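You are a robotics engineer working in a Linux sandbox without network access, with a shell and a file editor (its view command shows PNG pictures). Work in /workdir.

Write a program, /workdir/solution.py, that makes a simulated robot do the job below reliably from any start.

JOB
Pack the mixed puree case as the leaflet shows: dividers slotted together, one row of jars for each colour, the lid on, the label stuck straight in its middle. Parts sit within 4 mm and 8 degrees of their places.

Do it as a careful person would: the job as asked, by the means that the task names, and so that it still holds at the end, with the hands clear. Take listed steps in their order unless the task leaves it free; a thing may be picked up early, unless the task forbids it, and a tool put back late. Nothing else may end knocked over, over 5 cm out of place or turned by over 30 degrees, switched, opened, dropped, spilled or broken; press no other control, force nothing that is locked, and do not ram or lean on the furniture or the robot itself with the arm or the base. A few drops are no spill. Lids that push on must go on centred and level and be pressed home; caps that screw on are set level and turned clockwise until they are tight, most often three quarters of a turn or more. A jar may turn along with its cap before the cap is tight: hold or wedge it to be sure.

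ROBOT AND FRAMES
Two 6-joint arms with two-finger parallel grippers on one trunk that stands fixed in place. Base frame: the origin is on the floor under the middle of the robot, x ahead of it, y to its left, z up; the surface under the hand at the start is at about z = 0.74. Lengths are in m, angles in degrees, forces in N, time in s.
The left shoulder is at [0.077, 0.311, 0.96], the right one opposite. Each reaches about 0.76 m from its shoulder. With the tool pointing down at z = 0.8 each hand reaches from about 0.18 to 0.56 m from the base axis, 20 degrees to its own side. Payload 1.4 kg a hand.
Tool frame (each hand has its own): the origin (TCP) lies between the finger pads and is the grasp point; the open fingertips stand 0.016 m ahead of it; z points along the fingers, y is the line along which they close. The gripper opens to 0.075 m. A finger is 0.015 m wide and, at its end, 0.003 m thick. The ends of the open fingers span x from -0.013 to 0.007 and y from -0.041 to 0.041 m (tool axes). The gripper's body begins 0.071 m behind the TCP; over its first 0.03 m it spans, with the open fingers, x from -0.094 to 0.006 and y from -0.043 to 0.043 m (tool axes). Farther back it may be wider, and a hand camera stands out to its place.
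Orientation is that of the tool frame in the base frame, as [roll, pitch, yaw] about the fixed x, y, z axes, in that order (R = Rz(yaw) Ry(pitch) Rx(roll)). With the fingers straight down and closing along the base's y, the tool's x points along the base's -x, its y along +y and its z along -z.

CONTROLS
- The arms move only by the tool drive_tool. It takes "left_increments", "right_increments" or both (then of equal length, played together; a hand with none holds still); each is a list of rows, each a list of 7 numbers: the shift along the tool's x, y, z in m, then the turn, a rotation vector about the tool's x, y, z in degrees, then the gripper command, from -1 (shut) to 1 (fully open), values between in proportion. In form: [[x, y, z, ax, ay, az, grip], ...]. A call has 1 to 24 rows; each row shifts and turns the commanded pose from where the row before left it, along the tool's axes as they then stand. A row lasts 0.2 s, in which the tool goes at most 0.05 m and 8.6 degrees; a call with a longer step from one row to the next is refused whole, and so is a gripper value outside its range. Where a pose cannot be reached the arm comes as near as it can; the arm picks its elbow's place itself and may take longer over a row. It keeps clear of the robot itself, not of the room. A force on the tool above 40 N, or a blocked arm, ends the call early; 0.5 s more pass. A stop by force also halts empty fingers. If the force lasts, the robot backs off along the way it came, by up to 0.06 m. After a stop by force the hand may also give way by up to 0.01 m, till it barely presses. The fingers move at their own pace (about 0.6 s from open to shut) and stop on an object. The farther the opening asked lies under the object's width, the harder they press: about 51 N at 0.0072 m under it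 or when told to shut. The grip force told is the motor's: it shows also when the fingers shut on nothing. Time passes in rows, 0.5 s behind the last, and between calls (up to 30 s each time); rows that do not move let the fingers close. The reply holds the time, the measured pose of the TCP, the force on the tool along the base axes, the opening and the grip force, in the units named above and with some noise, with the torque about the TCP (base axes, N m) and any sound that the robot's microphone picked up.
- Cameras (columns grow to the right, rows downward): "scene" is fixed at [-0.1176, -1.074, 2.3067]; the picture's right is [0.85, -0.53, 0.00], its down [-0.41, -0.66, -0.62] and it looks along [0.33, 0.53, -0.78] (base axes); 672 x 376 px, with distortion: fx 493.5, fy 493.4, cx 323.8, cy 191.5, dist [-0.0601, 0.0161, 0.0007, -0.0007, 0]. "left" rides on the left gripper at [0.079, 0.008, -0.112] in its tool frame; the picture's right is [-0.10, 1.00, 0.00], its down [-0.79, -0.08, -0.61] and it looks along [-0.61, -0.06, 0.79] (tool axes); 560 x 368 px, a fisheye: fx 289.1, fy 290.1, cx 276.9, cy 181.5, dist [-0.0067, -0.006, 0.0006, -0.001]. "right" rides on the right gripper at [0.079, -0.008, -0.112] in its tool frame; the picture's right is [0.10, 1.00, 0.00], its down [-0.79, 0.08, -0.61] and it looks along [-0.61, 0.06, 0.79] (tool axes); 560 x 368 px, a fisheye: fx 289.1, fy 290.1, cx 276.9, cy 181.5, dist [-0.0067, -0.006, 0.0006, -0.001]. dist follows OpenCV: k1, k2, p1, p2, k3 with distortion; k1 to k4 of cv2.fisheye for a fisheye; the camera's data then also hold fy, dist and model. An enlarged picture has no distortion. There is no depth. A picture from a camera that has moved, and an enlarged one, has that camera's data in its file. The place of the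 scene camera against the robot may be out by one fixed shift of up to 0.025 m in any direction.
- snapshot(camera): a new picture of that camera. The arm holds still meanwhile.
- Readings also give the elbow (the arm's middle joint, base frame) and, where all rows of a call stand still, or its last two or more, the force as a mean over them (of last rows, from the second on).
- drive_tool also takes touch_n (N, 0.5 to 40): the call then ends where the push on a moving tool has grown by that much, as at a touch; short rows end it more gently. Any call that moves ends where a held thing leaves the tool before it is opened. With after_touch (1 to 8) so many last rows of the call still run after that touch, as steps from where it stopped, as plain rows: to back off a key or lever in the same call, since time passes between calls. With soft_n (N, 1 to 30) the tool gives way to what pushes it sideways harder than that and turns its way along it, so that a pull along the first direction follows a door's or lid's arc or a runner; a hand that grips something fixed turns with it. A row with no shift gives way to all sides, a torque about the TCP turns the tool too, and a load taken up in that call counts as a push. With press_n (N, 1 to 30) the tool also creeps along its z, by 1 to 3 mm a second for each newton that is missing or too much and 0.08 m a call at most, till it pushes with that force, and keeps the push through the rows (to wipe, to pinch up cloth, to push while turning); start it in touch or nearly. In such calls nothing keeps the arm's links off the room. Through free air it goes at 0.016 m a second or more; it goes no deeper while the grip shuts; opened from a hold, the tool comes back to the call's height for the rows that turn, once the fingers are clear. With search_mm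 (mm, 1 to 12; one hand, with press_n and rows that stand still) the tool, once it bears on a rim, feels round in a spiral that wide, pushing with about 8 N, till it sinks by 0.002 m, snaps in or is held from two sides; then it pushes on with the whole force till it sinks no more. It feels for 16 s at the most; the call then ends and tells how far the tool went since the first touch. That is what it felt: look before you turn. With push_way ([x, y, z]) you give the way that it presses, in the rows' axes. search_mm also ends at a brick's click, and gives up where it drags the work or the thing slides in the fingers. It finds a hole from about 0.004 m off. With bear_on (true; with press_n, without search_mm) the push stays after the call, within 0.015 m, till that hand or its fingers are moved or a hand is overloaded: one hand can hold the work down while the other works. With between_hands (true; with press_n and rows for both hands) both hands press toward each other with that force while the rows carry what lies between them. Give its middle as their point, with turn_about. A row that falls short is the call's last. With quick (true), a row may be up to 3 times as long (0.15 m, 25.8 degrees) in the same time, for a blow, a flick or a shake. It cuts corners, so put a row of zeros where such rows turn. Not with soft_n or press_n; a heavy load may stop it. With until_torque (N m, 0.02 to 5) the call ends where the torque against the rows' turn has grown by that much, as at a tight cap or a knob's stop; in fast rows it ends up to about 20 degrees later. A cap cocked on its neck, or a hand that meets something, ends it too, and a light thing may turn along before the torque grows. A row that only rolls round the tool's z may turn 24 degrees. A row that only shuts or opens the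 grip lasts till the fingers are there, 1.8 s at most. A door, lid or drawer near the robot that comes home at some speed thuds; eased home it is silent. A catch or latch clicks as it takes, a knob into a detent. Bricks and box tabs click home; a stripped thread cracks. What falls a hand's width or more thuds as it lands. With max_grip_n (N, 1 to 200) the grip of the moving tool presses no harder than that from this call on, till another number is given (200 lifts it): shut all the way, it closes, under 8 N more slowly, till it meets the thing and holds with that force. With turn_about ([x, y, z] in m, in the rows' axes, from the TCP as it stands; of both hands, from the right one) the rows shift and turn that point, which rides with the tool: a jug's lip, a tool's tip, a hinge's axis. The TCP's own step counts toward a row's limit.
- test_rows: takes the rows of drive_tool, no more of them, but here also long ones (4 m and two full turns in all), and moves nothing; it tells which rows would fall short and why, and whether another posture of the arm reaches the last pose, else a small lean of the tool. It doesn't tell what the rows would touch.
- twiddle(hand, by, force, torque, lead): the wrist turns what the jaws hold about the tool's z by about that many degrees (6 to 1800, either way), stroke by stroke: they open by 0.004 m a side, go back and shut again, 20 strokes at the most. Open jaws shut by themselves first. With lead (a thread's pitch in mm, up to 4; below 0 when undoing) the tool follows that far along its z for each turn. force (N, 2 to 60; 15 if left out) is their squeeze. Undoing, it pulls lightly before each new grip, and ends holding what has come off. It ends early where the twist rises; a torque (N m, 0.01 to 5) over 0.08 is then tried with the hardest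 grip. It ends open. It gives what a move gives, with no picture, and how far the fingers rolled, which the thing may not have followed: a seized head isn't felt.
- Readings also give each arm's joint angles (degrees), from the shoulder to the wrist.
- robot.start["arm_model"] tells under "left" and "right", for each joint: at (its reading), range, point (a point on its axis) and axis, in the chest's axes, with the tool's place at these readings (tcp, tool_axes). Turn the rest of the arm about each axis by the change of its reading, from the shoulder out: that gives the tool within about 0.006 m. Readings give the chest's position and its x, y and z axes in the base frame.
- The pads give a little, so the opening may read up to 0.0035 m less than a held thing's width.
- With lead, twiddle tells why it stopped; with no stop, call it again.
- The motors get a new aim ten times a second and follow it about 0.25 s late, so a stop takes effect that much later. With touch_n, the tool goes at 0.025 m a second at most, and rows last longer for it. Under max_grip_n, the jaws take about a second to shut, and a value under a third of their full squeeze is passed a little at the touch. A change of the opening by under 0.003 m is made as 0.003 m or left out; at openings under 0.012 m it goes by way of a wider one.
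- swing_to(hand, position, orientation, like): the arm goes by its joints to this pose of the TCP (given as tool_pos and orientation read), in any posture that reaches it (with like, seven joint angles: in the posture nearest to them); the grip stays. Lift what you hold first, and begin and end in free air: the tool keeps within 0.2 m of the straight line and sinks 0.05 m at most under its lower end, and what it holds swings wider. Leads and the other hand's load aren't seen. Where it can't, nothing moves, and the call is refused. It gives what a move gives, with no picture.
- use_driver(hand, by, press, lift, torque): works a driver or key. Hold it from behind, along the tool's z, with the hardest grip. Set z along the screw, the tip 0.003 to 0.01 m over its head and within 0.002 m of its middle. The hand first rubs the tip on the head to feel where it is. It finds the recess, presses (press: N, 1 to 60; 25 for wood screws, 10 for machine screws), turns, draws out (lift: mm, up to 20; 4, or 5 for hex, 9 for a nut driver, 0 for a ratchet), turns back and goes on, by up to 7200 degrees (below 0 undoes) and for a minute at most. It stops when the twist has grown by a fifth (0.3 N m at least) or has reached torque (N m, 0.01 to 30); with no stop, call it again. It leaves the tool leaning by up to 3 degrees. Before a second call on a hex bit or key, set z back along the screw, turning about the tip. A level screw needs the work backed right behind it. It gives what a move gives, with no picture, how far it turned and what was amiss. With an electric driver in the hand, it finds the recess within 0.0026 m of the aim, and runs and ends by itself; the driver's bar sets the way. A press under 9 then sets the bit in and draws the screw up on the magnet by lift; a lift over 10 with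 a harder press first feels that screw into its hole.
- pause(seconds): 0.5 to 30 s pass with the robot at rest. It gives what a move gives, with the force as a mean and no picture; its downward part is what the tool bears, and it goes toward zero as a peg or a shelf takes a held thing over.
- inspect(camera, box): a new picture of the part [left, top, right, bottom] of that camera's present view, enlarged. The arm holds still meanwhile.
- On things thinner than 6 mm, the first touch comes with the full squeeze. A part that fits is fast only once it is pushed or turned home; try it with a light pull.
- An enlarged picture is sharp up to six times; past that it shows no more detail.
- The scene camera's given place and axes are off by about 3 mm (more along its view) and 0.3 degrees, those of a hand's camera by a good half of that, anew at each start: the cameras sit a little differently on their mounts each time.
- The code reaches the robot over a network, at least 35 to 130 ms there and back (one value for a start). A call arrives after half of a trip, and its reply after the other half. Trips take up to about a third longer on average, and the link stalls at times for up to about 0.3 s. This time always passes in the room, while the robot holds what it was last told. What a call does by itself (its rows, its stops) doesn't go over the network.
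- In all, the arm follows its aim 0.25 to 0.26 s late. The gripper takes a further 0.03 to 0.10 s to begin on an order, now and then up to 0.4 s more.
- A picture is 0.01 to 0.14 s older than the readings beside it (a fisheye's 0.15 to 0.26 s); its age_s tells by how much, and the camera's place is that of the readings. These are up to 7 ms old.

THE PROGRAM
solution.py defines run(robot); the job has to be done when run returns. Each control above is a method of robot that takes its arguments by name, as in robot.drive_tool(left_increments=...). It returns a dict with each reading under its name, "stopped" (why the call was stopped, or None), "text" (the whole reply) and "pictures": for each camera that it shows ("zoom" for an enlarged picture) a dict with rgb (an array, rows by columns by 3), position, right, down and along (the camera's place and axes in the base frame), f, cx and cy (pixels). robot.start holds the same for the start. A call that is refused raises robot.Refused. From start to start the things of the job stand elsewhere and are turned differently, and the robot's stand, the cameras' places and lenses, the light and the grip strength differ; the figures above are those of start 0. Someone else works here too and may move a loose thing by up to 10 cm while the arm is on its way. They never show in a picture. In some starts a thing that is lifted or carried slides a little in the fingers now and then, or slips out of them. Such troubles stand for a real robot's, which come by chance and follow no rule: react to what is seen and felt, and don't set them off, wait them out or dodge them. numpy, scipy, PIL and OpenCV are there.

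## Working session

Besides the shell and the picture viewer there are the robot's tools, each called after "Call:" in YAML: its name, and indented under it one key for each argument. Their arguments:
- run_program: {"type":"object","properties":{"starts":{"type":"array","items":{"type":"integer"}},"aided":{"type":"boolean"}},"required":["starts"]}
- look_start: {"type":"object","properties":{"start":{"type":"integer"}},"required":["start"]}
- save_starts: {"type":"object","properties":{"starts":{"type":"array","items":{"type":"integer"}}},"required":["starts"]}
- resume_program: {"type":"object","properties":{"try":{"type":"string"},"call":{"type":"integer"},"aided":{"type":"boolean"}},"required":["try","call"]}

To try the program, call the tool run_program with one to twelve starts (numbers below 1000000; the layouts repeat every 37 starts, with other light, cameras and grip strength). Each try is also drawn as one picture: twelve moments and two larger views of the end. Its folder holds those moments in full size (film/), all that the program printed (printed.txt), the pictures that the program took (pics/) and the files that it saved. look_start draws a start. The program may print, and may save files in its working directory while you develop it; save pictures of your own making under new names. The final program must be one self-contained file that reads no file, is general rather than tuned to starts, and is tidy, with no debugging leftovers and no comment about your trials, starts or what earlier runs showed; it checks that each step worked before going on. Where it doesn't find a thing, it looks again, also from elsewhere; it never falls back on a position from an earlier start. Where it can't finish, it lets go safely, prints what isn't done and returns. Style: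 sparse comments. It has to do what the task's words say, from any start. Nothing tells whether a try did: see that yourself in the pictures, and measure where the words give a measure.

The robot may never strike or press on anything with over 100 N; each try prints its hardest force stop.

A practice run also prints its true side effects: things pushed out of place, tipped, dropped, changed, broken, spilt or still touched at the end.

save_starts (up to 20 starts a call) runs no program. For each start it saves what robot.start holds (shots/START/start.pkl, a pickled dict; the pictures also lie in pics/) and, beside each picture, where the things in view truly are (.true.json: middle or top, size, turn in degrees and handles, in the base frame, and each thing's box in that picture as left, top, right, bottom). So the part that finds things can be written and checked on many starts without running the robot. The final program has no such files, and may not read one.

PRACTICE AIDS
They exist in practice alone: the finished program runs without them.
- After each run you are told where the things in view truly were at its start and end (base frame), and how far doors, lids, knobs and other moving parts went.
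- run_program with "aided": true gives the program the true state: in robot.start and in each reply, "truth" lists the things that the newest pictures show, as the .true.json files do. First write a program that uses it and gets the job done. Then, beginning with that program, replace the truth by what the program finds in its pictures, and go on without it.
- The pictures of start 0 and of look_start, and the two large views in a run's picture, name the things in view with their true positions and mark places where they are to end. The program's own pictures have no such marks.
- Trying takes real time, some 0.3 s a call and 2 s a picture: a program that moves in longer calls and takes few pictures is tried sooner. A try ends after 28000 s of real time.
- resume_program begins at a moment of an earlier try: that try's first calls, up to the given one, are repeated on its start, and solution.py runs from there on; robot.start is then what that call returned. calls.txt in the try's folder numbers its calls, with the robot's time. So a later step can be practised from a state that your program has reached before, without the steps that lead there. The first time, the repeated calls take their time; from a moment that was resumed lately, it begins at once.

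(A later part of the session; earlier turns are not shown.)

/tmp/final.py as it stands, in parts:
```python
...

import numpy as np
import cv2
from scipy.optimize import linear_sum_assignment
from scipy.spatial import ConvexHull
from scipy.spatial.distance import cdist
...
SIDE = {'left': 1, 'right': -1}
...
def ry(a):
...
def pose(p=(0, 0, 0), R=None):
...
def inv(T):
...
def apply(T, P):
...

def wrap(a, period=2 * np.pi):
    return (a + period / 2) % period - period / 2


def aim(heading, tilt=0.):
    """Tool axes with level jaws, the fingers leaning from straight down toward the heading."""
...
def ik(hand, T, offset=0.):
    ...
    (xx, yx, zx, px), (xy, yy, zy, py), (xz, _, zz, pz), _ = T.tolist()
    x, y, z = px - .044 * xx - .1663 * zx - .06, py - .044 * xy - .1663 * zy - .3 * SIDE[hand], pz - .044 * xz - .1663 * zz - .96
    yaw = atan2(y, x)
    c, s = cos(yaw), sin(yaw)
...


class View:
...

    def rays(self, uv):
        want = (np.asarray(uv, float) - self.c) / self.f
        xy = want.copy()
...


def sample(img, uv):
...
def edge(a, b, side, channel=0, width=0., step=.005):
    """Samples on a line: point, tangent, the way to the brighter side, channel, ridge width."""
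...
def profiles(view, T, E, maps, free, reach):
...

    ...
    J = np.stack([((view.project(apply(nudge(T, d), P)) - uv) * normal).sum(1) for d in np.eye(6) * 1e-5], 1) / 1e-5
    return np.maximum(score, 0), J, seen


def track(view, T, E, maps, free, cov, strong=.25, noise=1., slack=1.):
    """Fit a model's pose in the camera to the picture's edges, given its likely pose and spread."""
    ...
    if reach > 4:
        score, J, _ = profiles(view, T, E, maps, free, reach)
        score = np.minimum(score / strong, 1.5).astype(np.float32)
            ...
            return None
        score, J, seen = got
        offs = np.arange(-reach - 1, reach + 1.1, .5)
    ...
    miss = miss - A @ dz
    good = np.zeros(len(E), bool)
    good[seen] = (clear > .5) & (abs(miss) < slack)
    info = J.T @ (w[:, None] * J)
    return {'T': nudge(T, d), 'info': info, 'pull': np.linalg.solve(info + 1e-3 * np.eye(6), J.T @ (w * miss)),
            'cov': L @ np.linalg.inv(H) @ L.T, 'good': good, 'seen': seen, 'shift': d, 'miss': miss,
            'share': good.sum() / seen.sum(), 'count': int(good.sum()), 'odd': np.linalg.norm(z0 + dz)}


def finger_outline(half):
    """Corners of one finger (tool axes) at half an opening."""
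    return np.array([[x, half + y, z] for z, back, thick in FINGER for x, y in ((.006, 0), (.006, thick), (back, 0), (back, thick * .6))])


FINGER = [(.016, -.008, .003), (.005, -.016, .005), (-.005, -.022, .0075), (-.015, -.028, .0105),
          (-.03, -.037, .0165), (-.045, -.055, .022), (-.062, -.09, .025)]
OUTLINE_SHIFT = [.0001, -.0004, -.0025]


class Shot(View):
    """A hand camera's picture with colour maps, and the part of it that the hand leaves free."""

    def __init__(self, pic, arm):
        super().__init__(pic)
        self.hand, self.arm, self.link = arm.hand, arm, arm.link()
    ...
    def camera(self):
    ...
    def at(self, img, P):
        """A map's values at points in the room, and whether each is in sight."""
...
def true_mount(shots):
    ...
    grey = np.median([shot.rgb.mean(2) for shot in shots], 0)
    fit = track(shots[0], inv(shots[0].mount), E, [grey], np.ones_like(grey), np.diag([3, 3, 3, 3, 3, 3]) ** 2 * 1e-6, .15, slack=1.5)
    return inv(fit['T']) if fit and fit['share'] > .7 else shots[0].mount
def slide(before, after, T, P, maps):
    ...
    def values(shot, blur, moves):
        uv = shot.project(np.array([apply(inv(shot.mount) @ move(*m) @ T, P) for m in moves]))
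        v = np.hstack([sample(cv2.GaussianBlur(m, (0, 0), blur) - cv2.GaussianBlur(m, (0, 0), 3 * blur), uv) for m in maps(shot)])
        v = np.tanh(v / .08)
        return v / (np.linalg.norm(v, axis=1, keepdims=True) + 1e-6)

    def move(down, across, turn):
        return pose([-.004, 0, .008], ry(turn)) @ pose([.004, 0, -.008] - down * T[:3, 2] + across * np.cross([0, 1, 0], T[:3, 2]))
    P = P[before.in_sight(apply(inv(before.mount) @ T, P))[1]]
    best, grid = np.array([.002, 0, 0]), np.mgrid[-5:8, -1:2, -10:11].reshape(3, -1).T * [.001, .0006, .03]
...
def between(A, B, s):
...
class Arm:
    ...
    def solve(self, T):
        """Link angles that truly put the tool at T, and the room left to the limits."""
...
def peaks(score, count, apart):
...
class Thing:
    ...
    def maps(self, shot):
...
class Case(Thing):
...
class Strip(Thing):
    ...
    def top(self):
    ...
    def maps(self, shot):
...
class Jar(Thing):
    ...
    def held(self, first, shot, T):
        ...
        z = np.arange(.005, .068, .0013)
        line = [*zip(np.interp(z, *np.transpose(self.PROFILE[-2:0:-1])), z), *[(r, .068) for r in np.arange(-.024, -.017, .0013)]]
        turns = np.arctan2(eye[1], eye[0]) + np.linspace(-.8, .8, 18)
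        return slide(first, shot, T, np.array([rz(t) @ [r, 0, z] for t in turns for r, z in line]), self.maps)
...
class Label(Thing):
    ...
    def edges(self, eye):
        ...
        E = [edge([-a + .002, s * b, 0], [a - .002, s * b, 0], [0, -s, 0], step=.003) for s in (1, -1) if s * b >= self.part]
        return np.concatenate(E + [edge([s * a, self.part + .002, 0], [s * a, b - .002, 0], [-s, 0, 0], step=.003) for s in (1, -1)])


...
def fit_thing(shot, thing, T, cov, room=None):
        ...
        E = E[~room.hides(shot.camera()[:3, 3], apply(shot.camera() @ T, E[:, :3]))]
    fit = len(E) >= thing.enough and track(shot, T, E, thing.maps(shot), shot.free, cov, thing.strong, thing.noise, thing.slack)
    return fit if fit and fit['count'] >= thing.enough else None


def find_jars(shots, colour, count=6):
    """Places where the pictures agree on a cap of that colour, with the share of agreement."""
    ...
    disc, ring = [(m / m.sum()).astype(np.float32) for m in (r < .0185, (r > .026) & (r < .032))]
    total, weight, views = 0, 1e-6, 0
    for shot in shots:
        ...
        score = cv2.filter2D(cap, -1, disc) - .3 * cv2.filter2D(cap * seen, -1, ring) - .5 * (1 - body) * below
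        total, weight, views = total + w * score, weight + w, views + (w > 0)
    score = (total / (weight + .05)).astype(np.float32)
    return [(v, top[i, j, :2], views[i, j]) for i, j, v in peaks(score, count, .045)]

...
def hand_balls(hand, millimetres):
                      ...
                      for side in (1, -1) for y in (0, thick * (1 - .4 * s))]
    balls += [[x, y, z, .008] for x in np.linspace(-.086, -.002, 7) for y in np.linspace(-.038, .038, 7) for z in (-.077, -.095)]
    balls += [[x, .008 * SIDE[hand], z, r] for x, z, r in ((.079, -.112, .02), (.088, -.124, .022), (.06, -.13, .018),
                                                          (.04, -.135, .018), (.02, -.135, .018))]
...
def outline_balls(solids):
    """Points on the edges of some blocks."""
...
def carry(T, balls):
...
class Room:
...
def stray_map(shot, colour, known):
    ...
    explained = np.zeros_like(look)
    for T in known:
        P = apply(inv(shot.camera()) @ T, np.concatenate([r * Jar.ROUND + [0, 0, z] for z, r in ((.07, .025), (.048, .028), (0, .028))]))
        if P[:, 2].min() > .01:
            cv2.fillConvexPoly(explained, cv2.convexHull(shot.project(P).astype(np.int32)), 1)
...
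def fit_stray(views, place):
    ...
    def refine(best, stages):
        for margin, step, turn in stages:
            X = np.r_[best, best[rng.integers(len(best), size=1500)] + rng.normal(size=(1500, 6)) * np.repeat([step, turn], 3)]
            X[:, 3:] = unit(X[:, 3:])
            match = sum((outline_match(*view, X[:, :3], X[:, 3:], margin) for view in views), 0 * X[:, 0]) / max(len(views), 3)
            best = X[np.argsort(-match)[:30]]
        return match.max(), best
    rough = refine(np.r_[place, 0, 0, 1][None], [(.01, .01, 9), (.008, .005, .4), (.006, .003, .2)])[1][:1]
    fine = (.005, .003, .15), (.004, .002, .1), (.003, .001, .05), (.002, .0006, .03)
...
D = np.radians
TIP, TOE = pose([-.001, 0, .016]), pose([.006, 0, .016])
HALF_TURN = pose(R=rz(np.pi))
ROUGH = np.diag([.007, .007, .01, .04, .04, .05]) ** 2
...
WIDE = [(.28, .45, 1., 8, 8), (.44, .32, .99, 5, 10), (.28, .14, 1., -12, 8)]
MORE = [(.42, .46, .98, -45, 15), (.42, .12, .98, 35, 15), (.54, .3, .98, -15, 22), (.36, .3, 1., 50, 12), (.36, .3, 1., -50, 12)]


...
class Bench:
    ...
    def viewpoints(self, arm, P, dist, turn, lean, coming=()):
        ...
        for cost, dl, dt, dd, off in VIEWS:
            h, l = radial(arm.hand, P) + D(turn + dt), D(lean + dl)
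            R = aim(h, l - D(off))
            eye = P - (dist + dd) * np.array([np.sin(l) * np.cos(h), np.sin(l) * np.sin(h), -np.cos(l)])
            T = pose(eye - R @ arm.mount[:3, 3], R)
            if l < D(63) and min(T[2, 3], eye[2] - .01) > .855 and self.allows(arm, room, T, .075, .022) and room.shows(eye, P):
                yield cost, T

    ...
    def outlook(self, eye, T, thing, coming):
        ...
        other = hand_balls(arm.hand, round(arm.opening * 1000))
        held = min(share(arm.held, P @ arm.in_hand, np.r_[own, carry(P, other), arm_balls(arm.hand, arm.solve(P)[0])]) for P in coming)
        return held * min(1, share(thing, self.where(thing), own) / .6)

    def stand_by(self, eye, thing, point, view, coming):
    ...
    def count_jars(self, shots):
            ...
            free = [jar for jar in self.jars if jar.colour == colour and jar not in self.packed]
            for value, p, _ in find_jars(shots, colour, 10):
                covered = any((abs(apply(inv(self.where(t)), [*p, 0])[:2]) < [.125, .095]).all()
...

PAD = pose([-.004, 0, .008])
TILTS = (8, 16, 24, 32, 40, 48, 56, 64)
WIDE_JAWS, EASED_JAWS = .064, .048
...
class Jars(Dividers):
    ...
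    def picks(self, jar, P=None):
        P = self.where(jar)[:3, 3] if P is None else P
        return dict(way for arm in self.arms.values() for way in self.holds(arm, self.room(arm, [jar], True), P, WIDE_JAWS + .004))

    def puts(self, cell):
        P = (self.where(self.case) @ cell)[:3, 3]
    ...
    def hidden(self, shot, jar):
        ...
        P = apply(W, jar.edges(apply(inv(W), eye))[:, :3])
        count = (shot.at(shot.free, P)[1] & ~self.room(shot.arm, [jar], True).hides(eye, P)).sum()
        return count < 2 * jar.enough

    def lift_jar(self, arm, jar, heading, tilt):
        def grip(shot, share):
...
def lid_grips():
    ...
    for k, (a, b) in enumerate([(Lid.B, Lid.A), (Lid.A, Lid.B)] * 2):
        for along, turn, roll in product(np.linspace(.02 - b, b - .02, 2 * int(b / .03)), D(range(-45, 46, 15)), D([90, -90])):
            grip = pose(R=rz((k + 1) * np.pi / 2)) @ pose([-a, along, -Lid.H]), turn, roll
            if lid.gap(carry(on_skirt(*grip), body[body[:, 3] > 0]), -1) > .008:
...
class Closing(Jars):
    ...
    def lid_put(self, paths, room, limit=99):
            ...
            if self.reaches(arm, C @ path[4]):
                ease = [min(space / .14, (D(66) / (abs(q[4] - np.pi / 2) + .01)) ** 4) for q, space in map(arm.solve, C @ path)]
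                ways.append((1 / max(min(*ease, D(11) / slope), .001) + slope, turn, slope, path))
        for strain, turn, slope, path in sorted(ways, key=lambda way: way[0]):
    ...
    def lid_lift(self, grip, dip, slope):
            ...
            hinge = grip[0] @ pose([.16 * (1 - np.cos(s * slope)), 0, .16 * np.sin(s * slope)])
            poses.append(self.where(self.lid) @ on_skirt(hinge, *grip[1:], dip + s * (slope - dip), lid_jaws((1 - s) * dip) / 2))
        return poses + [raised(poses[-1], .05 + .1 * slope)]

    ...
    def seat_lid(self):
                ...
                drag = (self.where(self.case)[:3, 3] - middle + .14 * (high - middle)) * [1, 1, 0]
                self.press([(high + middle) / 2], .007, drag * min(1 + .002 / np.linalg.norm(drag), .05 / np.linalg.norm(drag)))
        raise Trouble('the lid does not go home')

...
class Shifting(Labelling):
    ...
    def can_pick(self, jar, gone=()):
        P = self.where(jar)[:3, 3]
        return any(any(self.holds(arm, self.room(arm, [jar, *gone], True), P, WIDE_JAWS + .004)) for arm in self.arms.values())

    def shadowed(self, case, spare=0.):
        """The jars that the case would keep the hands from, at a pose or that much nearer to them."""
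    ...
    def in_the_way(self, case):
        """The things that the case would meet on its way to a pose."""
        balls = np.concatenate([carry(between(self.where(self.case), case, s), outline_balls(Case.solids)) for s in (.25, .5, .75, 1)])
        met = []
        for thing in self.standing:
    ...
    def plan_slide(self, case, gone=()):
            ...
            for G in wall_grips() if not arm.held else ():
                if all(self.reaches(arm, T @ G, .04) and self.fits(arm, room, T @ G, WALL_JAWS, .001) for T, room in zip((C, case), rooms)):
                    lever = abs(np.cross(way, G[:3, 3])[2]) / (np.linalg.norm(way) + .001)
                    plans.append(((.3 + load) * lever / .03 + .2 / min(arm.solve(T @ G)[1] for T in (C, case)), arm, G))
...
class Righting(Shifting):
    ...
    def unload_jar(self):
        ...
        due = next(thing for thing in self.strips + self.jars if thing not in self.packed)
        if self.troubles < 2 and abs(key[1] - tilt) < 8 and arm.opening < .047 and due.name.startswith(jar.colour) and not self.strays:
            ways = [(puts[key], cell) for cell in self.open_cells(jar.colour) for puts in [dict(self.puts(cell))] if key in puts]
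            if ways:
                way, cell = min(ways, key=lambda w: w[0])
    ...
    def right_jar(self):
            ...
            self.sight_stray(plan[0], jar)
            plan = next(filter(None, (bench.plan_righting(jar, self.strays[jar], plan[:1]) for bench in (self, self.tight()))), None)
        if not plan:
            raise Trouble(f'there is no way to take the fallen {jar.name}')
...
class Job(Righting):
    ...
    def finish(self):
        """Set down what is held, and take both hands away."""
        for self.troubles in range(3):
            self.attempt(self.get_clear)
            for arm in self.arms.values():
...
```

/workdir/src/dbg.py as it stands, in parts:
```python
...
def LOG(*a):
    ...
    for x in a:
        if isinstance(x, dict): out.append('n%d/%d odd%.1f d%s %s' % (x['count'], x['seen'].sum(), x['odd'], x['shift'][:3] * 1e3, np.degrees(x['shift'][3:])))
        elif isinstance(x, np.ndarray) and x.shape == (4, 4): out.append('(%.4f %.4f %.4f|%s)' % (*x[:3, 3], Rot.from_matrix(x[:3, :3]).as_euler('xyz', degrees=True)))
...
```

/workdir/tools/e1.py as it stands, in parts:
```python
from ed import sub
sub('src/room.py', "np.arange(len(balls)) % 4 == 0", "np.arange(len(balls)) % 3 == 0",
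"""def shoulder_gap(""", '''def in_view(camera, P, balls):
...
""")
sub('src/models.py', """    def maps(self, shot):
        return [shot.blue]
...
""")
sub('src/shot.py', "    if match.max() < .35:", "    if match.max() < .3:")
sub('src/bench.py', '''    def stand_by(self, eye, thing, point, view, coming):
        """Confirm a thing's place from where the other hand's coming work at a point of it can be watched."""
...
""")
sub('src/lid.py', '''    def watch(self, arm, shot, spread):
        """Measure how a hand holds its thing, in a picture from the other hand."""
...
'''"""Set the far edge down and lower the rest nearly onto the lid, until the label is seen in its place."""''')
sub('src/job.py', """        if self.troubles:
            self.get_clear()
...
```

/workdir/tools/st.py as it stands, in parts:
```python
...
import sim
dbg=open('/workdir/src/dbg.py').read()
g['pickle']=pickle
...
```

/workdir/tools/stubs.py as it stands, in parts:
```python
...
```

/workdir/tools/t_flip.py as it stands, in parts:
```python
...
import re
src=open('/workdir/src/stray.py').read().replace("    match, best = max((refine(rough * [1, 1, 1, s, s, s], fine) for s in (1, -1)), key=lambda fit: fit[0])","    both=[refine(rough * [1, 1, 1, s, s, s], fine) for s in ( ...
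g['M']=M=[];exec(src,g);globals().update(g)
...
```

```bash
cd /workdir/tools; cp -r ../src /tmp/src_bak_1520; grep -n "rays(\|wrap(" sim.py | cut -c1-160; cat > /tmp/e.py <<'EOF'
from ed import sub
import re
sub('src/kin.py', '''import numpy as np
import cv2
''', '''import cv2
import numpy as np
''', '''def wrap(a, period=2 * np.pi):
    return (a + period / 2) % period - period / 2


''', '', '''    x, y, z = px - .044 * xx - .1663 * zx - .06, py - .044 * xy - .1663 * zy - .3 * SIDE[hand], pz - .044 * xz - .1663 * zz - .96
''', '''    x = px - .044 * xx - .1663 * zx - .06
    y = py - .044 * xy - .1663 * zy - .3 * SIDE[hand]
    z = pz - .044 * xz - .1663 * zz - .96
''')
s=open('/workdir/src/view.py').read()
i=s.index('\n    def rays(')
open('/workdir/src/view.py','w').write(s[:i])
sub('src/track.py', '''    good = np.zeros(len(E), bool)
    good[seen] = (clear > .5) & (abs(miss) < slack)
''', '''    good = (clear > .5) & (abs(miss) < slack)
''', '''            'cov': L @ np.linalg.inv(H) @ L.T, 'good': good, 'seen': seen, 'shift': d, 'miss': miss,
            'share': good.sum() / seen.sum(), ''', '''            'share': good.mean(), ''',
'return np.maximum(score, 0), J, seen', 'return np.maximum(score, 0), J',
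'score, J, _ = profiles', 'score, J = profiles', 'score, J, seen = got', 'score, J = got')
sub('src/shot.py', '''def finger_outline(half):
    """Corners of one finger (tool axes) at half an opening."""
    return np.array([[x, half + y, z] for z, back, thick in FINGER for x, y in ((.006, 0), (.006, thick), (back, 0), (back, thick * .6))])


''', '', '''OUTLINE_SHIFT = [.0001, -.0004, -.0025]
''', '''OUTLINE_SHIFT = [.0001, -.0004, -.0025]


def finger_outline(half):
    """Corners of one finger (tool axes) at half an opening."""
    return np.array([[x, half + y, z] for z, back, thick in FINGER
                     for x, y in ((.006, 0), (.006, thick), (back, 0), (back, thick * .6))])
''', "np.diag([3, 3, 3, 3, 3, 3]) ** 2 * 1e-6", "np.eye(6) * .003 ** 2",
'''        v = np.hstack([sample(cv2.GaussianBlur(m, (0, 0), blur) - cv2.GaussianBlur(m, (0, 0), 3 * blur), uv) for m in maps(shot)])
        v = np.tanh(v / .08)
''', '''        details = [cv2.GaussianBlur(m, (0, 0), blur) - cv2.GaussianBlur(m, (0, 0), 3 * blur) for m in maps(shot)]
        v = np.tanh(np.hstack([sample(detail, uv) for detail in details]) / .08)
''', '''        return pose([-.004, 0, .008], ry(turn)) @ pose([.004, 0, -.008] - down * T[:3, 2] + across * np.cross([0, 1, 0], T[:3, 2]))
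''', '''        shift = across * np.cross([0, 1, 0], T[:3, 2]) - down * T[:3, 2]
        return PAD @ pose(R=ry(turn)) @ inv(PAD) @ pose(shift)
''', '''OUTLINE_SHIFT = [.0001, -.0004, -.0025]
''', '''OUTLINE_SHIFT = [.0001, -.0004, -.0025]
TIP, TOE, PAD = pose([-.001, 0, .016]), pose([.006, 0, .016]), pose([-.004, 0, .008])
''')
sub('src/models.py', '''        line = [*zip(np.interp(z, *np.transpose(self.PROFILE[-2:0:-1])), z), *[(r, .068) for r in np.arange(-.024, -.017, .0013)]]
''', '''        line = list(zip(np.interp(z, *np.transpose(self.PROFILE[-2:0:-1])), z))
        line += [(r, .068) for r in np.arange(-.024, -.017, .0013)]
''', '''        return np.concatenate(E + [edge([s * a, self.part + .002, 0], [s * a, b - .002, 0], [-s, 0, 0], step=.003) for s in (1, -1)])
''', '''        E += [edge([s * a, self.part + .002, 0], [s * a, b - .002, 0], [-s, 0, 0], step=.003) for s in (1, -1)]
        return np.concatenate(E)
''', '''    fit = len(E) >= thing.enough and track(shot, T, E, thing.maps(shot), shot.free, cov, thing.strong, thing.noise, thing.slack)
''', '''    if len(E) < thing.enough:
        return None
    fit = track(shot, T, E, thing.maps(shot), shot.free, cov, thing.strong, thing.noise, thing.slack)
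''', "total, weight, views = 0, 1e-6, 0", "total, weight = 0, 1e-6",
"total, weight, views = total + w * score, weight + w, views + (w > 0)", "total, weight = total + w * score, weight + w",
"return [(v, top[i, j, :2], views[i, j]) for i, j, v in peaks(score, count, .045)]", "return [(v, top[i, j, :2]) for i, j, v in peaks(score, 10, .045)]",
"def find_jars(shots, colour, count=6):", "def find_jars(shots, colour):")
sub('src/room.py', '''    balls += [[x, y, z, .008] for x in np.linspace(-.086, -.002, 7) for y in np.linspace(-.038, .038, 7) for z in (-.077, -.095)]
''', '''    balls += product(np.linspace(-.086, -.002, 7), np.linspace(-.038, .038, 7), (-.077, -.095), [.008])
''')
sub('src/stray.py', '''    for T in known:
        P = apply(inv(shot.camera()) @ T, np.concatenate([r * Jar.ROUND + [0, 0, z] for z, r in ((.07, .025), (.048, .028), (0, .028))]))
''', '''    rings = np.concatenate([r * Jar.ROUND + [0, 0, z] for z, r in ((.07, .025), (.048, .028), (0, .028))])
    for T in known:
        P = apply(inv(shot.camera()) @ T, rings)
''', '''            X = np.r_[best, best[rng.integers(len(best), size=1500)] + rng.normal(size=(1500, 6)) * np.repeat([step, turn], 3)]
''', '''            parents = best[rng.integers(len(best), size=1500)]
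            X = np.r_[best, parents + rng.normal(size=parents.shape) * np.repeat([step, turn], 3)]
''', '''            match = sum((outline_match(*view, X[:, :3], X[:, 3:], margin) for view in views), 0 * X[:, 0]) / max(len(views), 3)
            best = X[np.argsort(-match)[:30]]
        return match.max(), best
''', '''            match = sum((outline_match(*view, X[:, :3], X[:, 3:], margin) for view in views), np.zeros(len(X)))
            best = X[np.argsort(-match)[:30]]
        return match.max() / max(len(views), 3), best
''')
sub('src/bench.py', '''TIP, TOE = pose([-.001, 0, .016]), pose([.006, 0, .016])
''', '', '''(.54, .3, .98, -15, 22), (.36, .3, 1., 50, 12)''', '''(.54, .3, .98, -15, 22),
        (.36, .3, 1., 50, 12)''', '''            if l < D(63) and min(T[2, 3], eye[2] - .01) > .855 and self.allows(arm, room, T, .075, .022) and room.shows(eye, P):
''', '''            high = slant < D(63) and min(T[2, 3], eye[2] - .01) > .855
            if high and self.allows(arm, room, T, .075, .022) and room.shows(eye, P):
''', '''            h, l = radial(arm.hand, P) + D(turn + dt), D(lean + dl)
            R = aim(h, l - D(off))
            eye = P - (dist + dd) * np.array([np.sin(l) * np.cos(h), np.sin(l) * np.sin(h), -np.cos(l)])
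''', '''            heading, slant = radial(arm.hand, P) + D(turn + dt), D(lean + dl)
            R = aim(heading, slant - D(off))
            eye = P - (dist + dd) * aim(heading, slant)[:, 2]
''', '''        held = min(share(arm.held, P @ arm.in_hand, np.r_[own, carry(P, other), arm_balls(arm.hand, arm.solve(P)[0])]) for P in coming)
''', '''        held = min(share(arm.held, P @ arm.in_hand, np.r_[own, carry(P, other), arm_balls(arm.hand, arm.solve(P)[0])])
                   for P in coming)
''', "for value, p, _ in find_jars(shots, colour, 10):", "for value, p in find_jars(shots, colour):")
sub('src/jars.py', '''PAD = pose([-.004, 0, .008])
''', '', '''        return dict(way for arm in self.arms.values() for way in self.holds(arm, self.room(arm, [jar], True), P, WIDE_JAWS + .004))
''', '''        return dict(way for arm in self.arms.values()
                    for way in self.holds(arm, self.room(arm, [jar], True), P, WIDE_JAWS + .004))
''', '''        count = (shot.at(shot.free, P)[1] & ~self.room(shot.arm, [jar], True).hides(eye, P)).sum()
        LOG('note', 'in sight', jar.name, count)
        return count < 2 * jar.enough
''', '''        return (shot.at(shot.free, P)[1] & ~self.room(shot.arm, [jar], True).hides(eye, P)).sum() < 2 * jar.enough
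''')
sub('src/lid.py', '''        for along, turn, roll in product(np.linspace(.02 - b, b - .02, 2 * int(b / .03)), D(range(-45, 46, 15)), D([90, -90])):
''', '''        places = np.linspace(.02 - b, b - .02, 2 * int(b / .03))
        for along, turn, roll in product(places, D(range(-45, 46, 15)), D([90, -90])):
''', '''(abs(q[4] - np.pi / 2) + .01)) ** 4) for q''', '''(abs(q[4] - np.pi / 2) + .01)) ** 4)
                        for q''', '''            poses.append(self.where(self.lid) @ on_skirt(hinge, *grip[1:], dip + s * (slope - dip), lid_jaws((1 - s) * dip) / 2))
''', '''            G = on_skirt(hinge, *grip[1:], dip + s * (slope - dip), lid_jaws((1 - s) * dip) / 2)
            poses.append(self.where(self.lid) @ G)
''', '''                self.press([(high + middle) / 2], .007, drag * min(1 + .002 / np.linalg.norm(drag), .05 / np.linalg.norm(drag)))
''', '''                self.press([(high + middle) / 2], .007, unit(drag) * min(np.linalg.norm(drag) + .002, .05))
''')
sub('src/shift.py', '''        return any(any(self.holds(arm, self.room(arm, [jar, *gone], True), P, WIDE_JAWS + .004)) for arm in self.arms.values())
''', '''        return any(any(self.holds(arm, self.room(arm, [jar, *gone], True), P, WIDE_JAWS + .004))
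                   for arm in self.arms.values())
''', '''        balls = np.concatenate([carry(between(self.where(self.case), case, s), outline_balls(Case.solids)) for s in (.25, .5, .75, 1)])
''', '''        stages = [between(self.where(self.case), case, s) for s in (.25, .5, .75, 1)]
        balls = np.concatenate([carry(T, outline_balls(Case.solids)) for T in stages])
''', '''WALL_JAWS, .001) for T, room in zip((C, case), rooms)):''', '''WALL_JAWS, .001)
                       for T, room in zip((C, case), rooms)):''')
sub('src/right.py', '''        if self.troubles < 2 and abs(key[1] - tilt) < 8 and arm.opening < .047 and due.name.startswith(jar.colour) and not self.strays:
            ways = [(puts[key], cell) for cell in self.open_cells(jar.colour) for puts in [dict(self.puts(cell))] if key in puts]
''', '''        by_cap = abs(key[1] - tilt) < 8 and arm.opening < .047
        if by_cap and due.name.startswith(jar.colour) and self.troubles < 2 and not self.strays:
            ways = [(way, cell) for cell in self.open_cells(jar.colour) for hold, way in self.puts(cell) if hold == key]
''', '''            plan = next(filter(None, (bench.plan_righting(jar, self.strays[jar], plan[:1]) for bench in (self, self.tight()))), None)
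''', '''            sighted = jar, self.strays[jar], plan[:1]
            plan = self.plan_righting(*sighted) or self.tight().plan_righting(*sighted)
''')
sub('src/job.py', '''        for self.troubles in range(3):
''', '''        for troubles in range(3):
            self.troubles = troubles
''')
sub('src/dbg.py', '''out.append('n%d/%d odd%.1f d%s %s' % (x['count'], x['seen'].sum(), x['odd'], x['shift'][:3] * 1e3, np.degrees(x['shift'][3:])))''',
 '''out.append('n%d/%d odd%.1f' % (x['count'], round(x['count'] / max(x['share'], 1e-3)), x['odd']))''')
EOF
PYTHONPATH=. python /tmp/e.py; python final.py /tmp/final.py; ./b.sh x3;  OMP_NUM_THREADS=1 timeout 400 python sim.py 3 2>&1 | tail -5
```

```text
87:    print(start,np.round(L['case'][:2,3]*1e3),round(np.degrees(yaw_of(L['case']))),out,'| calls',robot.calls,'pics',robot.pics,'detours',sum(a[0]=='detour' f
unused local edges eye 786
unused local edges eye 963
key once purple puree 339
key once green puree 340
key once orange puree 341
key once max_grip_n 610
2794 lines; longest 126 over 125: 4 over 130: 0
ok
                                                        ~~~~~~~~^^^
  File "/workdir/tools/sim.py", line 87, in simulate
    print(start,np.round(L['case'][:2,3]*1e3),round(np.degrees(yaw_of(L['case']))),out,'| calls',robot.calls,'pics',robot.pics,'detours',sum(a[0]=='detour' for a in log),*[a[2] for a in log if a[:2]==('note','trouble')],*['slide %s %s %d'%(a[2],np.round((a[4]-a[3])[:2,3]*1e3),np.degrees(wrap(yaw_of(a[4])-yaw_of(a[3])))) for a in log if a[:2]==('note','slide')],'outlook',' '.join('%.2f'%a[1] for a in log if a[0]=='outlook'),'pin',[a[2] is not None for a in log if a[:2]==('note','pin')],'cleared',sum(a[0]=='clear' for a in log),'%.0fs'%(time.time()-t),flush=True)
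                                                                                                                                                                                                                                                                                                ^^^^
NameError: name 'wrap' is not defined
```

```bash
cd /workdir/tools; sed -i "s/np.degrees(wrap(yaw_of(a\[4\])-yaw_of(a\[3\])))/np.degrees(yaw_of(inv(a[3])@a[4]))/" sim.py; OMP_NUM_THREADS=1 timeout 400 python sim.py 3 2>&1 | tail -3 | cut -c1-250
```

```text
3 [557. -71.] -2 ok | calls 828 pics 205 detours 0 the label does not come to its place the label does not come to its place the label does not come to its place slide right [-60.  30.] -8 outlook 0.83 0.87 0.87 0.83 0.87 pin [True] cleared 1 75s
```

Call:
run_program:
  starts: [86,87,88,89,90,91,92,93,57,58,59,60]
  aided: true

```text
start 86: the program ran to its end; ended at 1500 s after 992 calls; force stops 0; side effects: none; picture: runs/064_start86/film.png
truly, at the start (base frame, m): puree case middle [0.456, -0.093, 0.777], turned -95.0 degrees; long divider strip middle [0.294, -0.389, 0.772], turned -91.0 degrees; long divider strip middle [0.324, -0.39, 0.772], turned -91.0 degrees; short divider strip middle [0.354, -0.39, 0.773], turned -91.0 degrees; short divider strip middle [0.384, -0.39, 0.773], turned -91.0 degrees; short divider strip middle [0.414, -0.391, 0.773], turned -91.0 degrees; puree jar middle [0.302, 0.212, 0.774], turned -59.0 degrees; puree jar middle [0.369, 0.111, 0.774], turned 0.0 degrees; puree jar middle [0.31, -0.202, 0.774], turned 112.0 degrees; puree jar middle [0.487, 0.088, 0.774], turned 74.0 degrees; puree jar middle [0.494, 0.27, 0.774], turned -101.0 degrees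; puree jar middle [0.324, 0.303, 0.774], turned 178.0 degrees; puree jar middle [0.314, 0.402, 0.774], turned 62.0 degrees; puree jar middle [0.27, -0.057, 0.774], turned -152.0 degrees; puree jar middle [0.414, 0.441, 0.774], turned -102.0 degrees; puree jar middle [0.633, 0.065, 0.774], turned 88.0 degrees
truly, at the end (base frame, m): puree case middle [0.459, -0.13, 0.777], turned -72.0 degrees; case lid middle [0.46, -0.129, 0.804], turned -72.0 degrees; case label middle [0.46, -0.129, 0.818], turned -72.0 degrees; strip holder middle [0.355, -0.39, 0.752], turned -91.0 degrees; nozzle cap middle [0.402, 0.575, 0.749], turned -55.0 degrees; nozzle cap middle [0.332, 0.615, 0.749], turned -95.0 degrees; lid rest middle [0.542, -0.472, 0.767], turned -89.0 degrees; nozzle cap middle [0.402, 0.66, 0.749], turned -75.0 degrees; nozzle cap middle [0.332, 0.7, 0.749], turned -115.0 degrees

start 87: the program ran to its end; ended at 1762 s after 1111 calls; force stops 0; side effects: none; picture: runs/064_start87/film.png
truly, at the start (base frame, m): puree case middle [0.584, -0.188, 0.777], turned -97.0 degrees; long divider strip middle [0.394, -0.468, 0.772], turned -86.0 degrees; long divider strip middle [0.424, -0.466, 0.772], turned -86.0 degrees; short divider strip middle [0.454, -0.464, 0.773], turned -86.0 degrees; short divider strip middle [0.484, -0.461, 0.773], turned -86.0 degrees; short divider strip middle [0.514, -0.459, 0.773], turned -86.0 degrees; puree jar middle [0.541, 0.273, 0.774], turned 27.0 degrees; puree jar middle [0.428, 0.363, 0.774], turned -132.0 degrees; puree jar middle [0.511, 0.099, 0.774], turned 173.0 degrees; puree jar middle [0.409, -0.258, 0.774], turned -125.0 degrees; puree jar middle [0.429, 0.235, 0.774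], turned 24.0 degrees; puree jar middle [0.639, 0.189, 0.774], turned 114.0 degrees; puree jar middle [0.416, 0.15, 0.774], turned 80.0 degrees; puree jar middle [0.404, -0.03, 0.774], turned 144.0 degrees; puree jar middle [0.746, 0.341, 0.774], turned 53.0 degrees; puree jar middle [0.594, 0.075, 0.774], turned -173.0 degrees
truly, at the end (base frame, m): puree case middle [0.464, -0.184, 0.777], turned -74.0 degrees; case lid middle [0.465, -0.184, 0.804], turned -74.0 degrees; case label middle [0.466, -0.183, 0.818], turned -74.0 degrees; strip holder middle [0.455, -0.464, 0.752], turned -86.0 degrees; nozzle cap middle [0.432, 0.565, 0.749], turned -95.0 degrees; nozzle cap middle [0.502, 0.525, 0.749], turned -55.0 degrees; nozzle cap middle [0.432, 0.65, 0.749], turned -115.0 degrees; nozzle cap middle [0.502, 0.61, 0.749], turned -75.0 degrees; lid rest middle [0.643, -0.475, 0.767], turned -90.0 degrees

start 88: the program ran to its end; ended at 1608 s after 1050 calls; force stops 0; side effects: none; picture: runs/064_start88/film.png
truly, at the start (base frame, m): puree case middle [0.401, -0.051, 0.777], turned -88.0 degrees; long divider strip middle [0.24, -0.299, 0.772], turned -100.0 degrees; long divider strip middle [0.269, -0.304, 0.772], turned -100.0 degrees; short divider strip middle [0.299, -0.309, 0.773], turned -100.0 degrees; short divider strip middle [0.328, -0.315, 0.773], turned -100.0 degrees; short divider strip middle [0.358, -0.32, 0.773], turned -100.0 degrees; puree jar middle [0.432, 0.235, 0.774], turned -135.0 degrees; puree jar middle [0.337, 0.395, 0.774], turned -156.0 degrees; puree jar middle [0.287, 0.53, 0.774], turned -69.0 degrees; puree jar middle [0.248, -0.021, 0.774], turned 36.0 degrees; puree jar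 middle [0.393, 0.507, 0.774], turned 81.0 degrees; puree jar middle [0.605, 0.104, 0.774], turned -173.0 degrees; puree jar middle [0.342, 0.314, 0.774], turned 10.0 degrees; puree jar middle [0.272, 0.166, 0.774], turned -146.0 degrees; puree jar middle [0.447, 0.347, 0.774], turned 121.0 degrees; puree jar middle [0.487, 0.492, 0.774], turned 0.0 degrees
truly, at the end (base frame, m): puree case middle [0.433, -0.054, 0.777], turned -64.0 degrees; case lid middle [0.435, -0.054, 0.804], turned -64.0 degrees; case label middle [0.437, -0.056, 0.818], turned -65.0 degrees; strip holder middle [0.304, -0.31, 0.752], turned -101.0 degrees; lid rest middle [0.52, -0.356, 0.767], turned -79.0 degrees; nozzle cap middle [0.352, 0.675, 0.749], turned -55.0 degrees; label feeder middle [0.629, 0.354, 0.777], turned -98.0 degrees

start 89: the program ran to its end; ended at 1872 s after 1199 calls; force stops 0; side effects: none; picture: runs/064_start89/film.png
truly, at the start (base frame, m): puree case middle [0.547, -0.121, 0.777], turned -93.0 degrees; long divider strip middle [0.419, -0.417, 0.772], turned -99.0 degrees; long divider strip middle [0.449, -0.422, 0.772], turned -99.0 degrees; short divider strip middle [0.478, -0.427, 0.773], turned -99.0 degrees; short divider strip middle [0.508, -0.431, 0.773], turned -99.0 degrees; short divider strip middle [0.538, -0.436, 0.773], turned -99.0 degrees; puree jar middle [0.474, 0.239, 0.774], turned 95.0 degrees; puree jar middle [0.586, 0.118, 0.774], turned 11.0 degrees; puree jar middle [0.406, 0.394, 0.774], turned 118.0 degrees; puree jar middle [0.676, 0.085, 0.774], turned 173.0 degrees; puree jar middle [0.395, 0.269, 0.774], turned 90.0 degrees; puree jar middle [0.695, -0.021, 0.774], turned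 -105.0 degrees; puree jar middle [0.508, 0.42, 0.774], turned -14.0 degrees; puree jar middle [0.401, -0.196, 0.774], turned -155.0 degrees; puree jar middle [0.615, 0.29, 0.774], turned 53.0 degrees; puree jar middle [0.399, 0.116, 0.774], turned -54.0 degrees
truly, at the end (base frame, m): puree case middle [0.533, -0.095, 0.777], turned -93.0 degrees; case lid middle [0.535, -0.095, 0.804], turned -93.0 degrees; case label middle [0.535, -0.098, 0.818], turned -94.0 degrees; strip holder middle [0.478, -0.427, 0.752], turned -98.0 degrees; nozzle cap middle [0.432, 0.615, 0.749], turned -95.0 degrees; nozzle cap middle [0.502, 0.575, 0.749], turned -55.0 degrees

start 90: the program ran to its end; ended at 1635 s after 1100 calls; force stops 0; side effects: none; picture: runs/064_start90/film.png
truly, at the start (base frame, m): puree case middle [0.499, -0.128, 0.777], turned -86.0 degrees; long divider strip middle [0.339, -0.388, 0.772], turned -92.0 degrees; long divider strip middle [0.369, -0.389, 0.772], turned -92.0 degrees; short divider strip middle [0.399, -0.39, 0.773], turned -92.0 degrees; short divider strip middle [0.429, -0.391, 0.773], turned -92.0 degrees; short divider strip middle [0.459, -0.392, 0.773], turned -92.0 degrees; puree jar middle [0.552, 0.279, 0.774], turned -173.0 degrees; puree jar middle [0.65, 0.036, 0.774], turned 43.0 degrees; puree jar middle [0.349, 0.153, 0.774], turned 67.0 degrees; puree jar middle [0.35, -0.061, 0.774], turned 29.0 degrees; puree jar middle [0.451, 0.412, 0.774], turned -61.0 degrees; puree jar middle [0.556, 0.15, 0.774], turned 161.0 degrees; puree jar middle [0.391, 0.254, 0.774], turned 145.0 degrees; puree jar middle [0.659, -0.096, 0.774], turned 154.0 degrees; puree jar middle [0.58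, 0.418, 0.774], turned 10.0 degrees; puree jar middle [0.432, 0.1, 0.774], turned -78.0 degrees
truly, at the end (base frame, m): puree case middle [0.556, -0.134, 0.777], turned -109.0 degrees; case lid middle [0.557, -0.134, 0.804], turned -109.0 degrees; case label middle [0.557, -0.134, 0.818], turned -109.0 degrees; strip holder middle [0.401, -0.39, 0.752], turned -91.0 degrees; nozzle cap middle [0.382, 0.615, 0.749], turned -95.0 degrees; nozzle cap middle [0.452, 0.575, 0.749], turned -55.0 degrees; nozzle cap middle [0.382, 0.7, 0.749], turned -115.0 degrees; nozzle cap middle [0.452, 0.66, 0.749], turned -75.0 degrees; lid rest middle [0.628, -0.46, 0.767], turned -70.0 degrees

start 91: the program ran to its end; ended at 1922 s after 1246 calls; force stops 0; side effects: case label is still touched; picture: runs/064_start91/film.png
truly, at the start (base frame, m): puree case middle [0.452, -0.128, 0.777], turned -92.0 degrees; long divider strip middle [0.349, -0.405, 0.772], turned -90.0 degrees; long divider strip middle [0.379, -0.405, 0.772], turned -90.0 degrees; short divider strip middle [0.409, -0.405, 0.773], turned -90.0 degrees; short divider strip middle [0.439, -0.405, 0.773], turned -90.0 degrees; short divider strip middle [0.469, -0.405, 0.773], turned -90.0 degrees; puree jar middle [0.373, 0.402, 0.774], turned -24.0 degrees; puree jar middle [0.593, 0.196, 0.774], turned 162.0 degrees; puree jar middle [0.493, 0.168, 0.774], turned 66.0 degrees; puree jar middle [0.655, -0.227, 0.774], turned 132.0 degrees; puree jar middle [0.454, 0.425, 0.774], turned -77.0 degrees; puree jar middle [0.66, -0.008, 0.774], turned 6.0 degrees; puree jar middle [0.65, 0.111, 0.774], turned -72.0 degrees; puree jar middle [0.338, 0.047, 0.774],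 turned 143.0 degrees; puree jar middle [0.495, 0.282, 0.774], turned 68.0 degrees; puree jar middle [0.362, 0.171, 0.774], turned -59.0 degrees
truly, at the end (base frame, m): puree case middle [0.332, -0.07, 0.777], turned -116.0 degrees; case lid middle [0.331, -0.068, 0.804], turned 64.0 degrees; case label middle [0.294, 0.443, 0.948], turned 6.0 degrees; strip holder middle [0.409, -0.405, 0.752], turned -90.0 degrees; lid rest middle [0.597, -0.457, 0.767], turned -93.0 degrees
Not done: label. Gave up because a pose is out of reach.

start 92: the program ran to its end; ended at 1512 s after 1055 calls; force stops 0; side effects: none; picture: runs/064_start92/film.png
truly, at the start (base frame, m): puree case middle [0.446, -0.048, 0.777], turned 176.0 degrees; long divider strip middle [0.342, -0.352, 0.772], turned -91.0 degrees; long divider strip middle [0.372, -0.353, 0.772], turned -91.0 degrees; short divider strip middle [0.402, -0.353, 0.773], turned -91.0 degrees; short divider strip middle [0.432, -0.354, 0.773], turned -91.0 degrees; short divider strip middle [0.462, -0.355, 0.773], turned -91.0 degrees; puree jar middle [0.405, 0.458, 0.774], turned 167.0 degrees; puree jar middle [0.573, 0.237, 0.774], turned 67.0 degrees; puree jar middle [0.633, 0.121, 0.774], turned -12.0 degrees; puree jar middle [0.634, -0.108, 0.774], turned -100.0 degrees; puree jar middle [0.361, 0.369, 0.774], turned -123.0 degrees; puree jar middle [0.49, 0.212, 0.774], turned -168.0 degrees; puree jar middle [0.529, 0.367, 0.774], turned -13.0 degrees; puree jar middle [0.369, 0.109, 0.774], turned 51.0 degrees; puree jar middle [0.665, 0.434, 0.774], turned 13.0 degrees; puree jar middle [0.377, 0.205, 0.774], turned -125.0 degrees
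truly, at the end (base frame, m): puree case middle [0.448, -0.043, 0.777], turned 176.0 degrees; case lid middle [0.449, -0.042, 0.804], turned -4.0 degrees; case label middle [0.448, -0.042, 0.818], turned 177.0 degrees; strip holder middle [0.404, -0.353, 0.752], turned -91.0 degrees; nozzle cap middle [0.382, 0.665, 0.749], turned -95.0 degrees; lid rest middle [0.613, -0.387, 0.767], turned -81.0 degrees; nozzle cap middle [0.382, 0.75, 0.749], turned -115.0 degrees

start 93: the program ran to its end; ended at 1573 s after 1027 calls; force stops 0; side effects: none; picture: runs/064_start93/film.png
truly, at the start (base frame, m): puree case middle [0.505, -0.121, 0.777], turned 177.0 degrees; long divider strip middle [0.287, -0.369, 0.772], turned -95.0 degrees; long divider strip middle [0.317, -0.372, 0.772], turned -95.0 degrees; short divider strip middle [0.346, -0.375, 0.773], turned -95.0 degrees; short divider strip middle [0.376, -0.377, 0.773], turned -95.0 degrees; short divider strip middle [0.406, -0.38, 0.773], turned -95.0 degrees; puree jar middle [0.412, 0.294, 0.774], turned -167.0 degrees; puree jar middle [0.502, 0.328, 0.774], turned 103.0 degrees; puree jar middle [0.313, -0.135, 0.774], turned -41.0 degrees; puree jar middle [0.312, -0.012, 0.774], turned 101.0 degrees; puree jar middle [0.322, 0.301, 0.774], turned -143.0 degrees; puree jar middle [0.392, 0.496, 0.774], turned 44.0 degrees; puree jar middle [0.615, 0.398, 0.774], turned 95.0 degrees; puree jar middle [0.31, 0.137, 0.774], turned 5.0 degrees; puree jar middle [0.394, 0.399, 0.774], turned 150.0 degrees; puree jar middle [0.511, 0.156, 0.774], turned -169.0 degrees
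truly, at the end (base frame, m): puree case middle [0.482, -0.019, 0.777], turned 176.0 degrees; case lid middle [0.483, -0.017, 0.804], turned -4.0 degrees; case label middle [0.483, -0.017, 0.818], turned 177.0 degrees; strip holder middle [0.349, -0.375, 0.752], turned -95.0 degrees; nozzle cap middle [0.402, 0.625, 0.749], turned -55.0 degrees; nozzle cap middle [0.332, 0.665, 0.749], turned -95.0 degrees; lid rest middle [0.574, -0.402, 0.767], turned -105.0 degrees; nozzle cap middle [0.332, 0.75, 0.749], turned -115.0 degrees

start 57: the program ran to its end; ended at 1811 s after 1158 calls; force stops 0; side effects: none; picture: runs/064_start57/film.png
truly, at the start (base frame, m): puree case middle [0.482, -0.04, 0.777], turned -101.0 degrees; long divider strip middle [0.423, -0.306, 0.772], turned -102.0 degrees; long divider strip middle [0.452, -0.312, 0.772], turned -102.0 degrees; short divider strip middle [0.481, -0.318, 0.773], turned -102.0 degrees; short divider strip middle [0.511, -0.324, 0.773], turned -102.0 degrees; short divider strip middle [0.54, -0.33, 0.773], turned -102.0 degrees; puree jar middle [0.545, 0.521, 0.774], turned 83.0 degrees; puree jar middle [0.71, 0.104, 0.774], turned 57.0 degrees; puree jar middle [0.466, 0.515, 0.774], turned 91.0 degrees; puree jar middle [0.721, -0.01, 0.774], turned -9.0 degrees; puree jar middle [0.392, 0.433, 0.774], turned -84.0 degrees; puree jar middle [0.515, 0.185, 0.774], turned 70.0 degrees; puree jar middle [0.669, 0.487, 0.774], turned -86.0 degrees; puree jar middle [0.421, 0.164, 0.774], turned -159.0 degrees; puree jar middle [0.572, 0.396, 0.774], turned -75.0 degrees; puree jar middle [0.511, 0.297, 0.774], turned 89.0 degrees
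truly, at the end (base frame, m): puree case middle [0.48, -0.043, 0.777], turned -117.0 degrees; case lid middle [0.481, -0.044, 0.804], turned -117.0 degrees; case label middle [0.481, -0.044, 0.818], turned -115.0 degrees; strip holder middle [0.483, -0.319, 0.752], turned -101.0 degrees; nozzle cap middle [0.432, 0.715, 0.749], turned -95.0 degrees; nozzle cap middle [0.502, 0.675, 0.749], turned -55.0 degrees

start 58: the program ran to its end; ended at 1518 s after 968 calls; force stops 0; side effects: none; picture: runs/064_start58/film.png
truly, at the start (base frame, m): puree case middle [0.438, -0.078, 0.777], turned 98.0 degrees; long divider strip middle [0.33, -0.365, 0.772], turned -90.0 degrees; long divider strip middle [0.36, -0.365, 0.772], turned -90.0 degrees; short divider strip middle [0.39, -0.365, 0.773], turned -90.0 degrees; short divider strip middle [0.42, -0.366, 0.773], turned -90.0 degrees; short divider strip middle [0.45, -0.366, 0.773], turned -90.0 degrees; puree jar middle [0.661, 0.049, 0.774], turned -110.0 degrees; puree jar middle [0.511, 0.408, 0.774], turned 74.0 degrees; puree jar middle [0.468, 0.146, 0.774], turned -141.0 degrees; puree jar middle [0.336, 0.386, 0.774], turned -178.0 degrees; puree jar middle [0.552, 0.138, 0.774], turned -166.0 degrees; puree jar middle [0.536, 0.263, 0.774], turned 80.0 degrees; puree jar middle [0.371, 0.119, 0.774], turned 58.0 degrees; puree jar middle [0.339, 0.255, 0.774], turned -68.0 degrees; puree jar middle [0.38, 0.464, 0.774], turned 39.0 degrees; puree jar middle [0.627, -0.071, 0.774], turned 135.0 degrees
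truly, at the end (base frame, m): puree case middle [0.442, -0.079, 0.777], turned 99.0 degrees; case lid middle [0.441, -0.078, 0.804], turned -81.0 degrees; case label middle [0.44, -0.079, 0.818], turned -82.0 degrees; strip holder middle [0.391, -0.366, 0.752], turned -90.0 degrees; nozzle cap middle [0.382, 0.665, 0.749], turned -95.0 degrees; nozzle cap middle [0.452, 0.625, 0.749], turned -55.0 degrees; nozzle cap middle [0.382, 0.75, 0.749], turned -115.0 degrees; lid rest middle [0.647, -0.403, 0.767], turned -112.0 degrees

start 59: the program ran to its end; ended at 1647 s after 1042 calls; force stops 0; side effects: none; picture: runs/064_start59/film.png
truly, at the start (base frame, m): puree case middle [0.447, -0.12, 0.777], turned -90.0 degrees; long divider strip middle [0.299, -0.397, 0.772], turned -89.0 degrees; long divider strip middle [0.329, -0.396, 0.772], turned -89.0 degrees; short divider strip middle [0.359, -0.395, 0.773], turned -89.0 degrees; short divider strip middle [0.389, -0.395, 0.773], turned -89.0 degrees; short divider strip middle [0.419, -0.394, 0.773], turned -89.0 degrees; puree jar middle [0.369, 0.323, 0.774], turned 16.0 degrees; puree jar middle [0.375, 0.113, 0.774], turned 15.0 degrees; puree jar middle [0.494, 0.246, 0.774], turned -176.0 degrees; puree jar middle [0.307, 0.031, 0.774], turned 156.0 degrees; puree jar middle [0.284, 0.314, 0.774], turned 44.0 degrees; puree jar middle [0.593, 0.058, 0.774], turned -72.0 degrees; puree jar middle [0.383, 0.235, 0.774], turned 135.0 degrees; puree jar middle [0.583, -0.121, 0.774], turned 99.0 degrees; puree jar middle [0.578, 0.408, 0.774], turned -176.0 degrees; puree jar middle [0.288, 0.184, 0.774], turned -24.0 degrees
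truly, at the end (base frame, m): puree case middle [0.57, -0.147, 0.777], turned -106.0 degrees; case lid middle [0.571, -0.148, 0.804], turned -106.0 degrees; case label middle [0.57, -0.148, 0.818], turned -104.0 degrees; strip holder middle [0.362, -0.395, 0.752], turned -88.0 degrees; nozzle cap middle [0.402, 0.575, 0.749], turned -55.0 degrees; nozzle cap middle [0.402, 0.66, 0.749], turned -75.0 degrees; lid rest middle [0.56, -0.467, 0.767], turned -81.0 degrees

start 60: the program ran to its end; ended at 1758 s after 1100 calls; force stops 0; side effects: none; picture: runs/064_start60/film.png
truly, at the start (base frame, m): puree case middle [0.453, -0.083, 0.777], turned -90.0 degrees; long divider strip middle [0.297, -0.407, 0.772], turned -88.0 degrees; long divider strip middle [0.327, -0.406, 0.772], turned -88.0 degrees; short divider strip middle [0.357, -0.406, 0.773], turned -88.0 degrees; short divider strip middle [0.387, -0.405, 0.773], turned -88.0 degrees; short divider strip middle [0.417, -0.404, 0.773], turned -88.0 degrees; puree jar middle [0.328, 0.495, 0.774], turned -160.0 degrees; puree jar middle [0.407, 0.212, 0.774], turned -109.0 degrees; puree jar middle [0.41, 0.112, 0.774], turned -111.0 degrees; puree jar middle [0.591, 0.035, 0.774], turned 3.0 degrees; puree jar middle [0.33, 0.403, 0.774], turned 48.0 degrees; puree jar middle [0.504, 0.458, 0.774], turned -91.0 degrees; puree jar middle [0.427, 0.311, 0.774], turned -95.0 degrees; puree jar middle [0.315, 0.12, 0.774], turned 59.0 degrees; puree jar middle [0.544, 0.108, 0.774], turned -103.0 degrees; puree jar middle [0.322, 0.241, 0.774], turned -38.0 degrees
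truly, at the end (base frame, m): puree case middle [0.331, -0.113, 0.777], turned -115.0 degrees; case lid middle [0.333, -0.113, 0.804], turned 65.0 degrees; case label middle [0.333, -0.114, 0.818], turned -115.0 degrees; strip holder middle [0.359, -0.405, 0.752], turned -88.0 degrees; nozzle cap middle [0.402, 0.625, 0.749], turned -55.0 degrees; nozzle cap middle [0.332, 0.665, 0.749], turned -95.0 degrees; label feeder middle [0.555, 0.348, 0.777], turned -93.0 degrees; nozzle cap middle [0.402, 0.71, 0.749], turned -75.0 degrees; lid rest middle [0.58, -0.393, 0.767], turned -78.0 degrees; nozzle cap middle [0.332, 0.75, 0.749], turned -115.0 degrees
```

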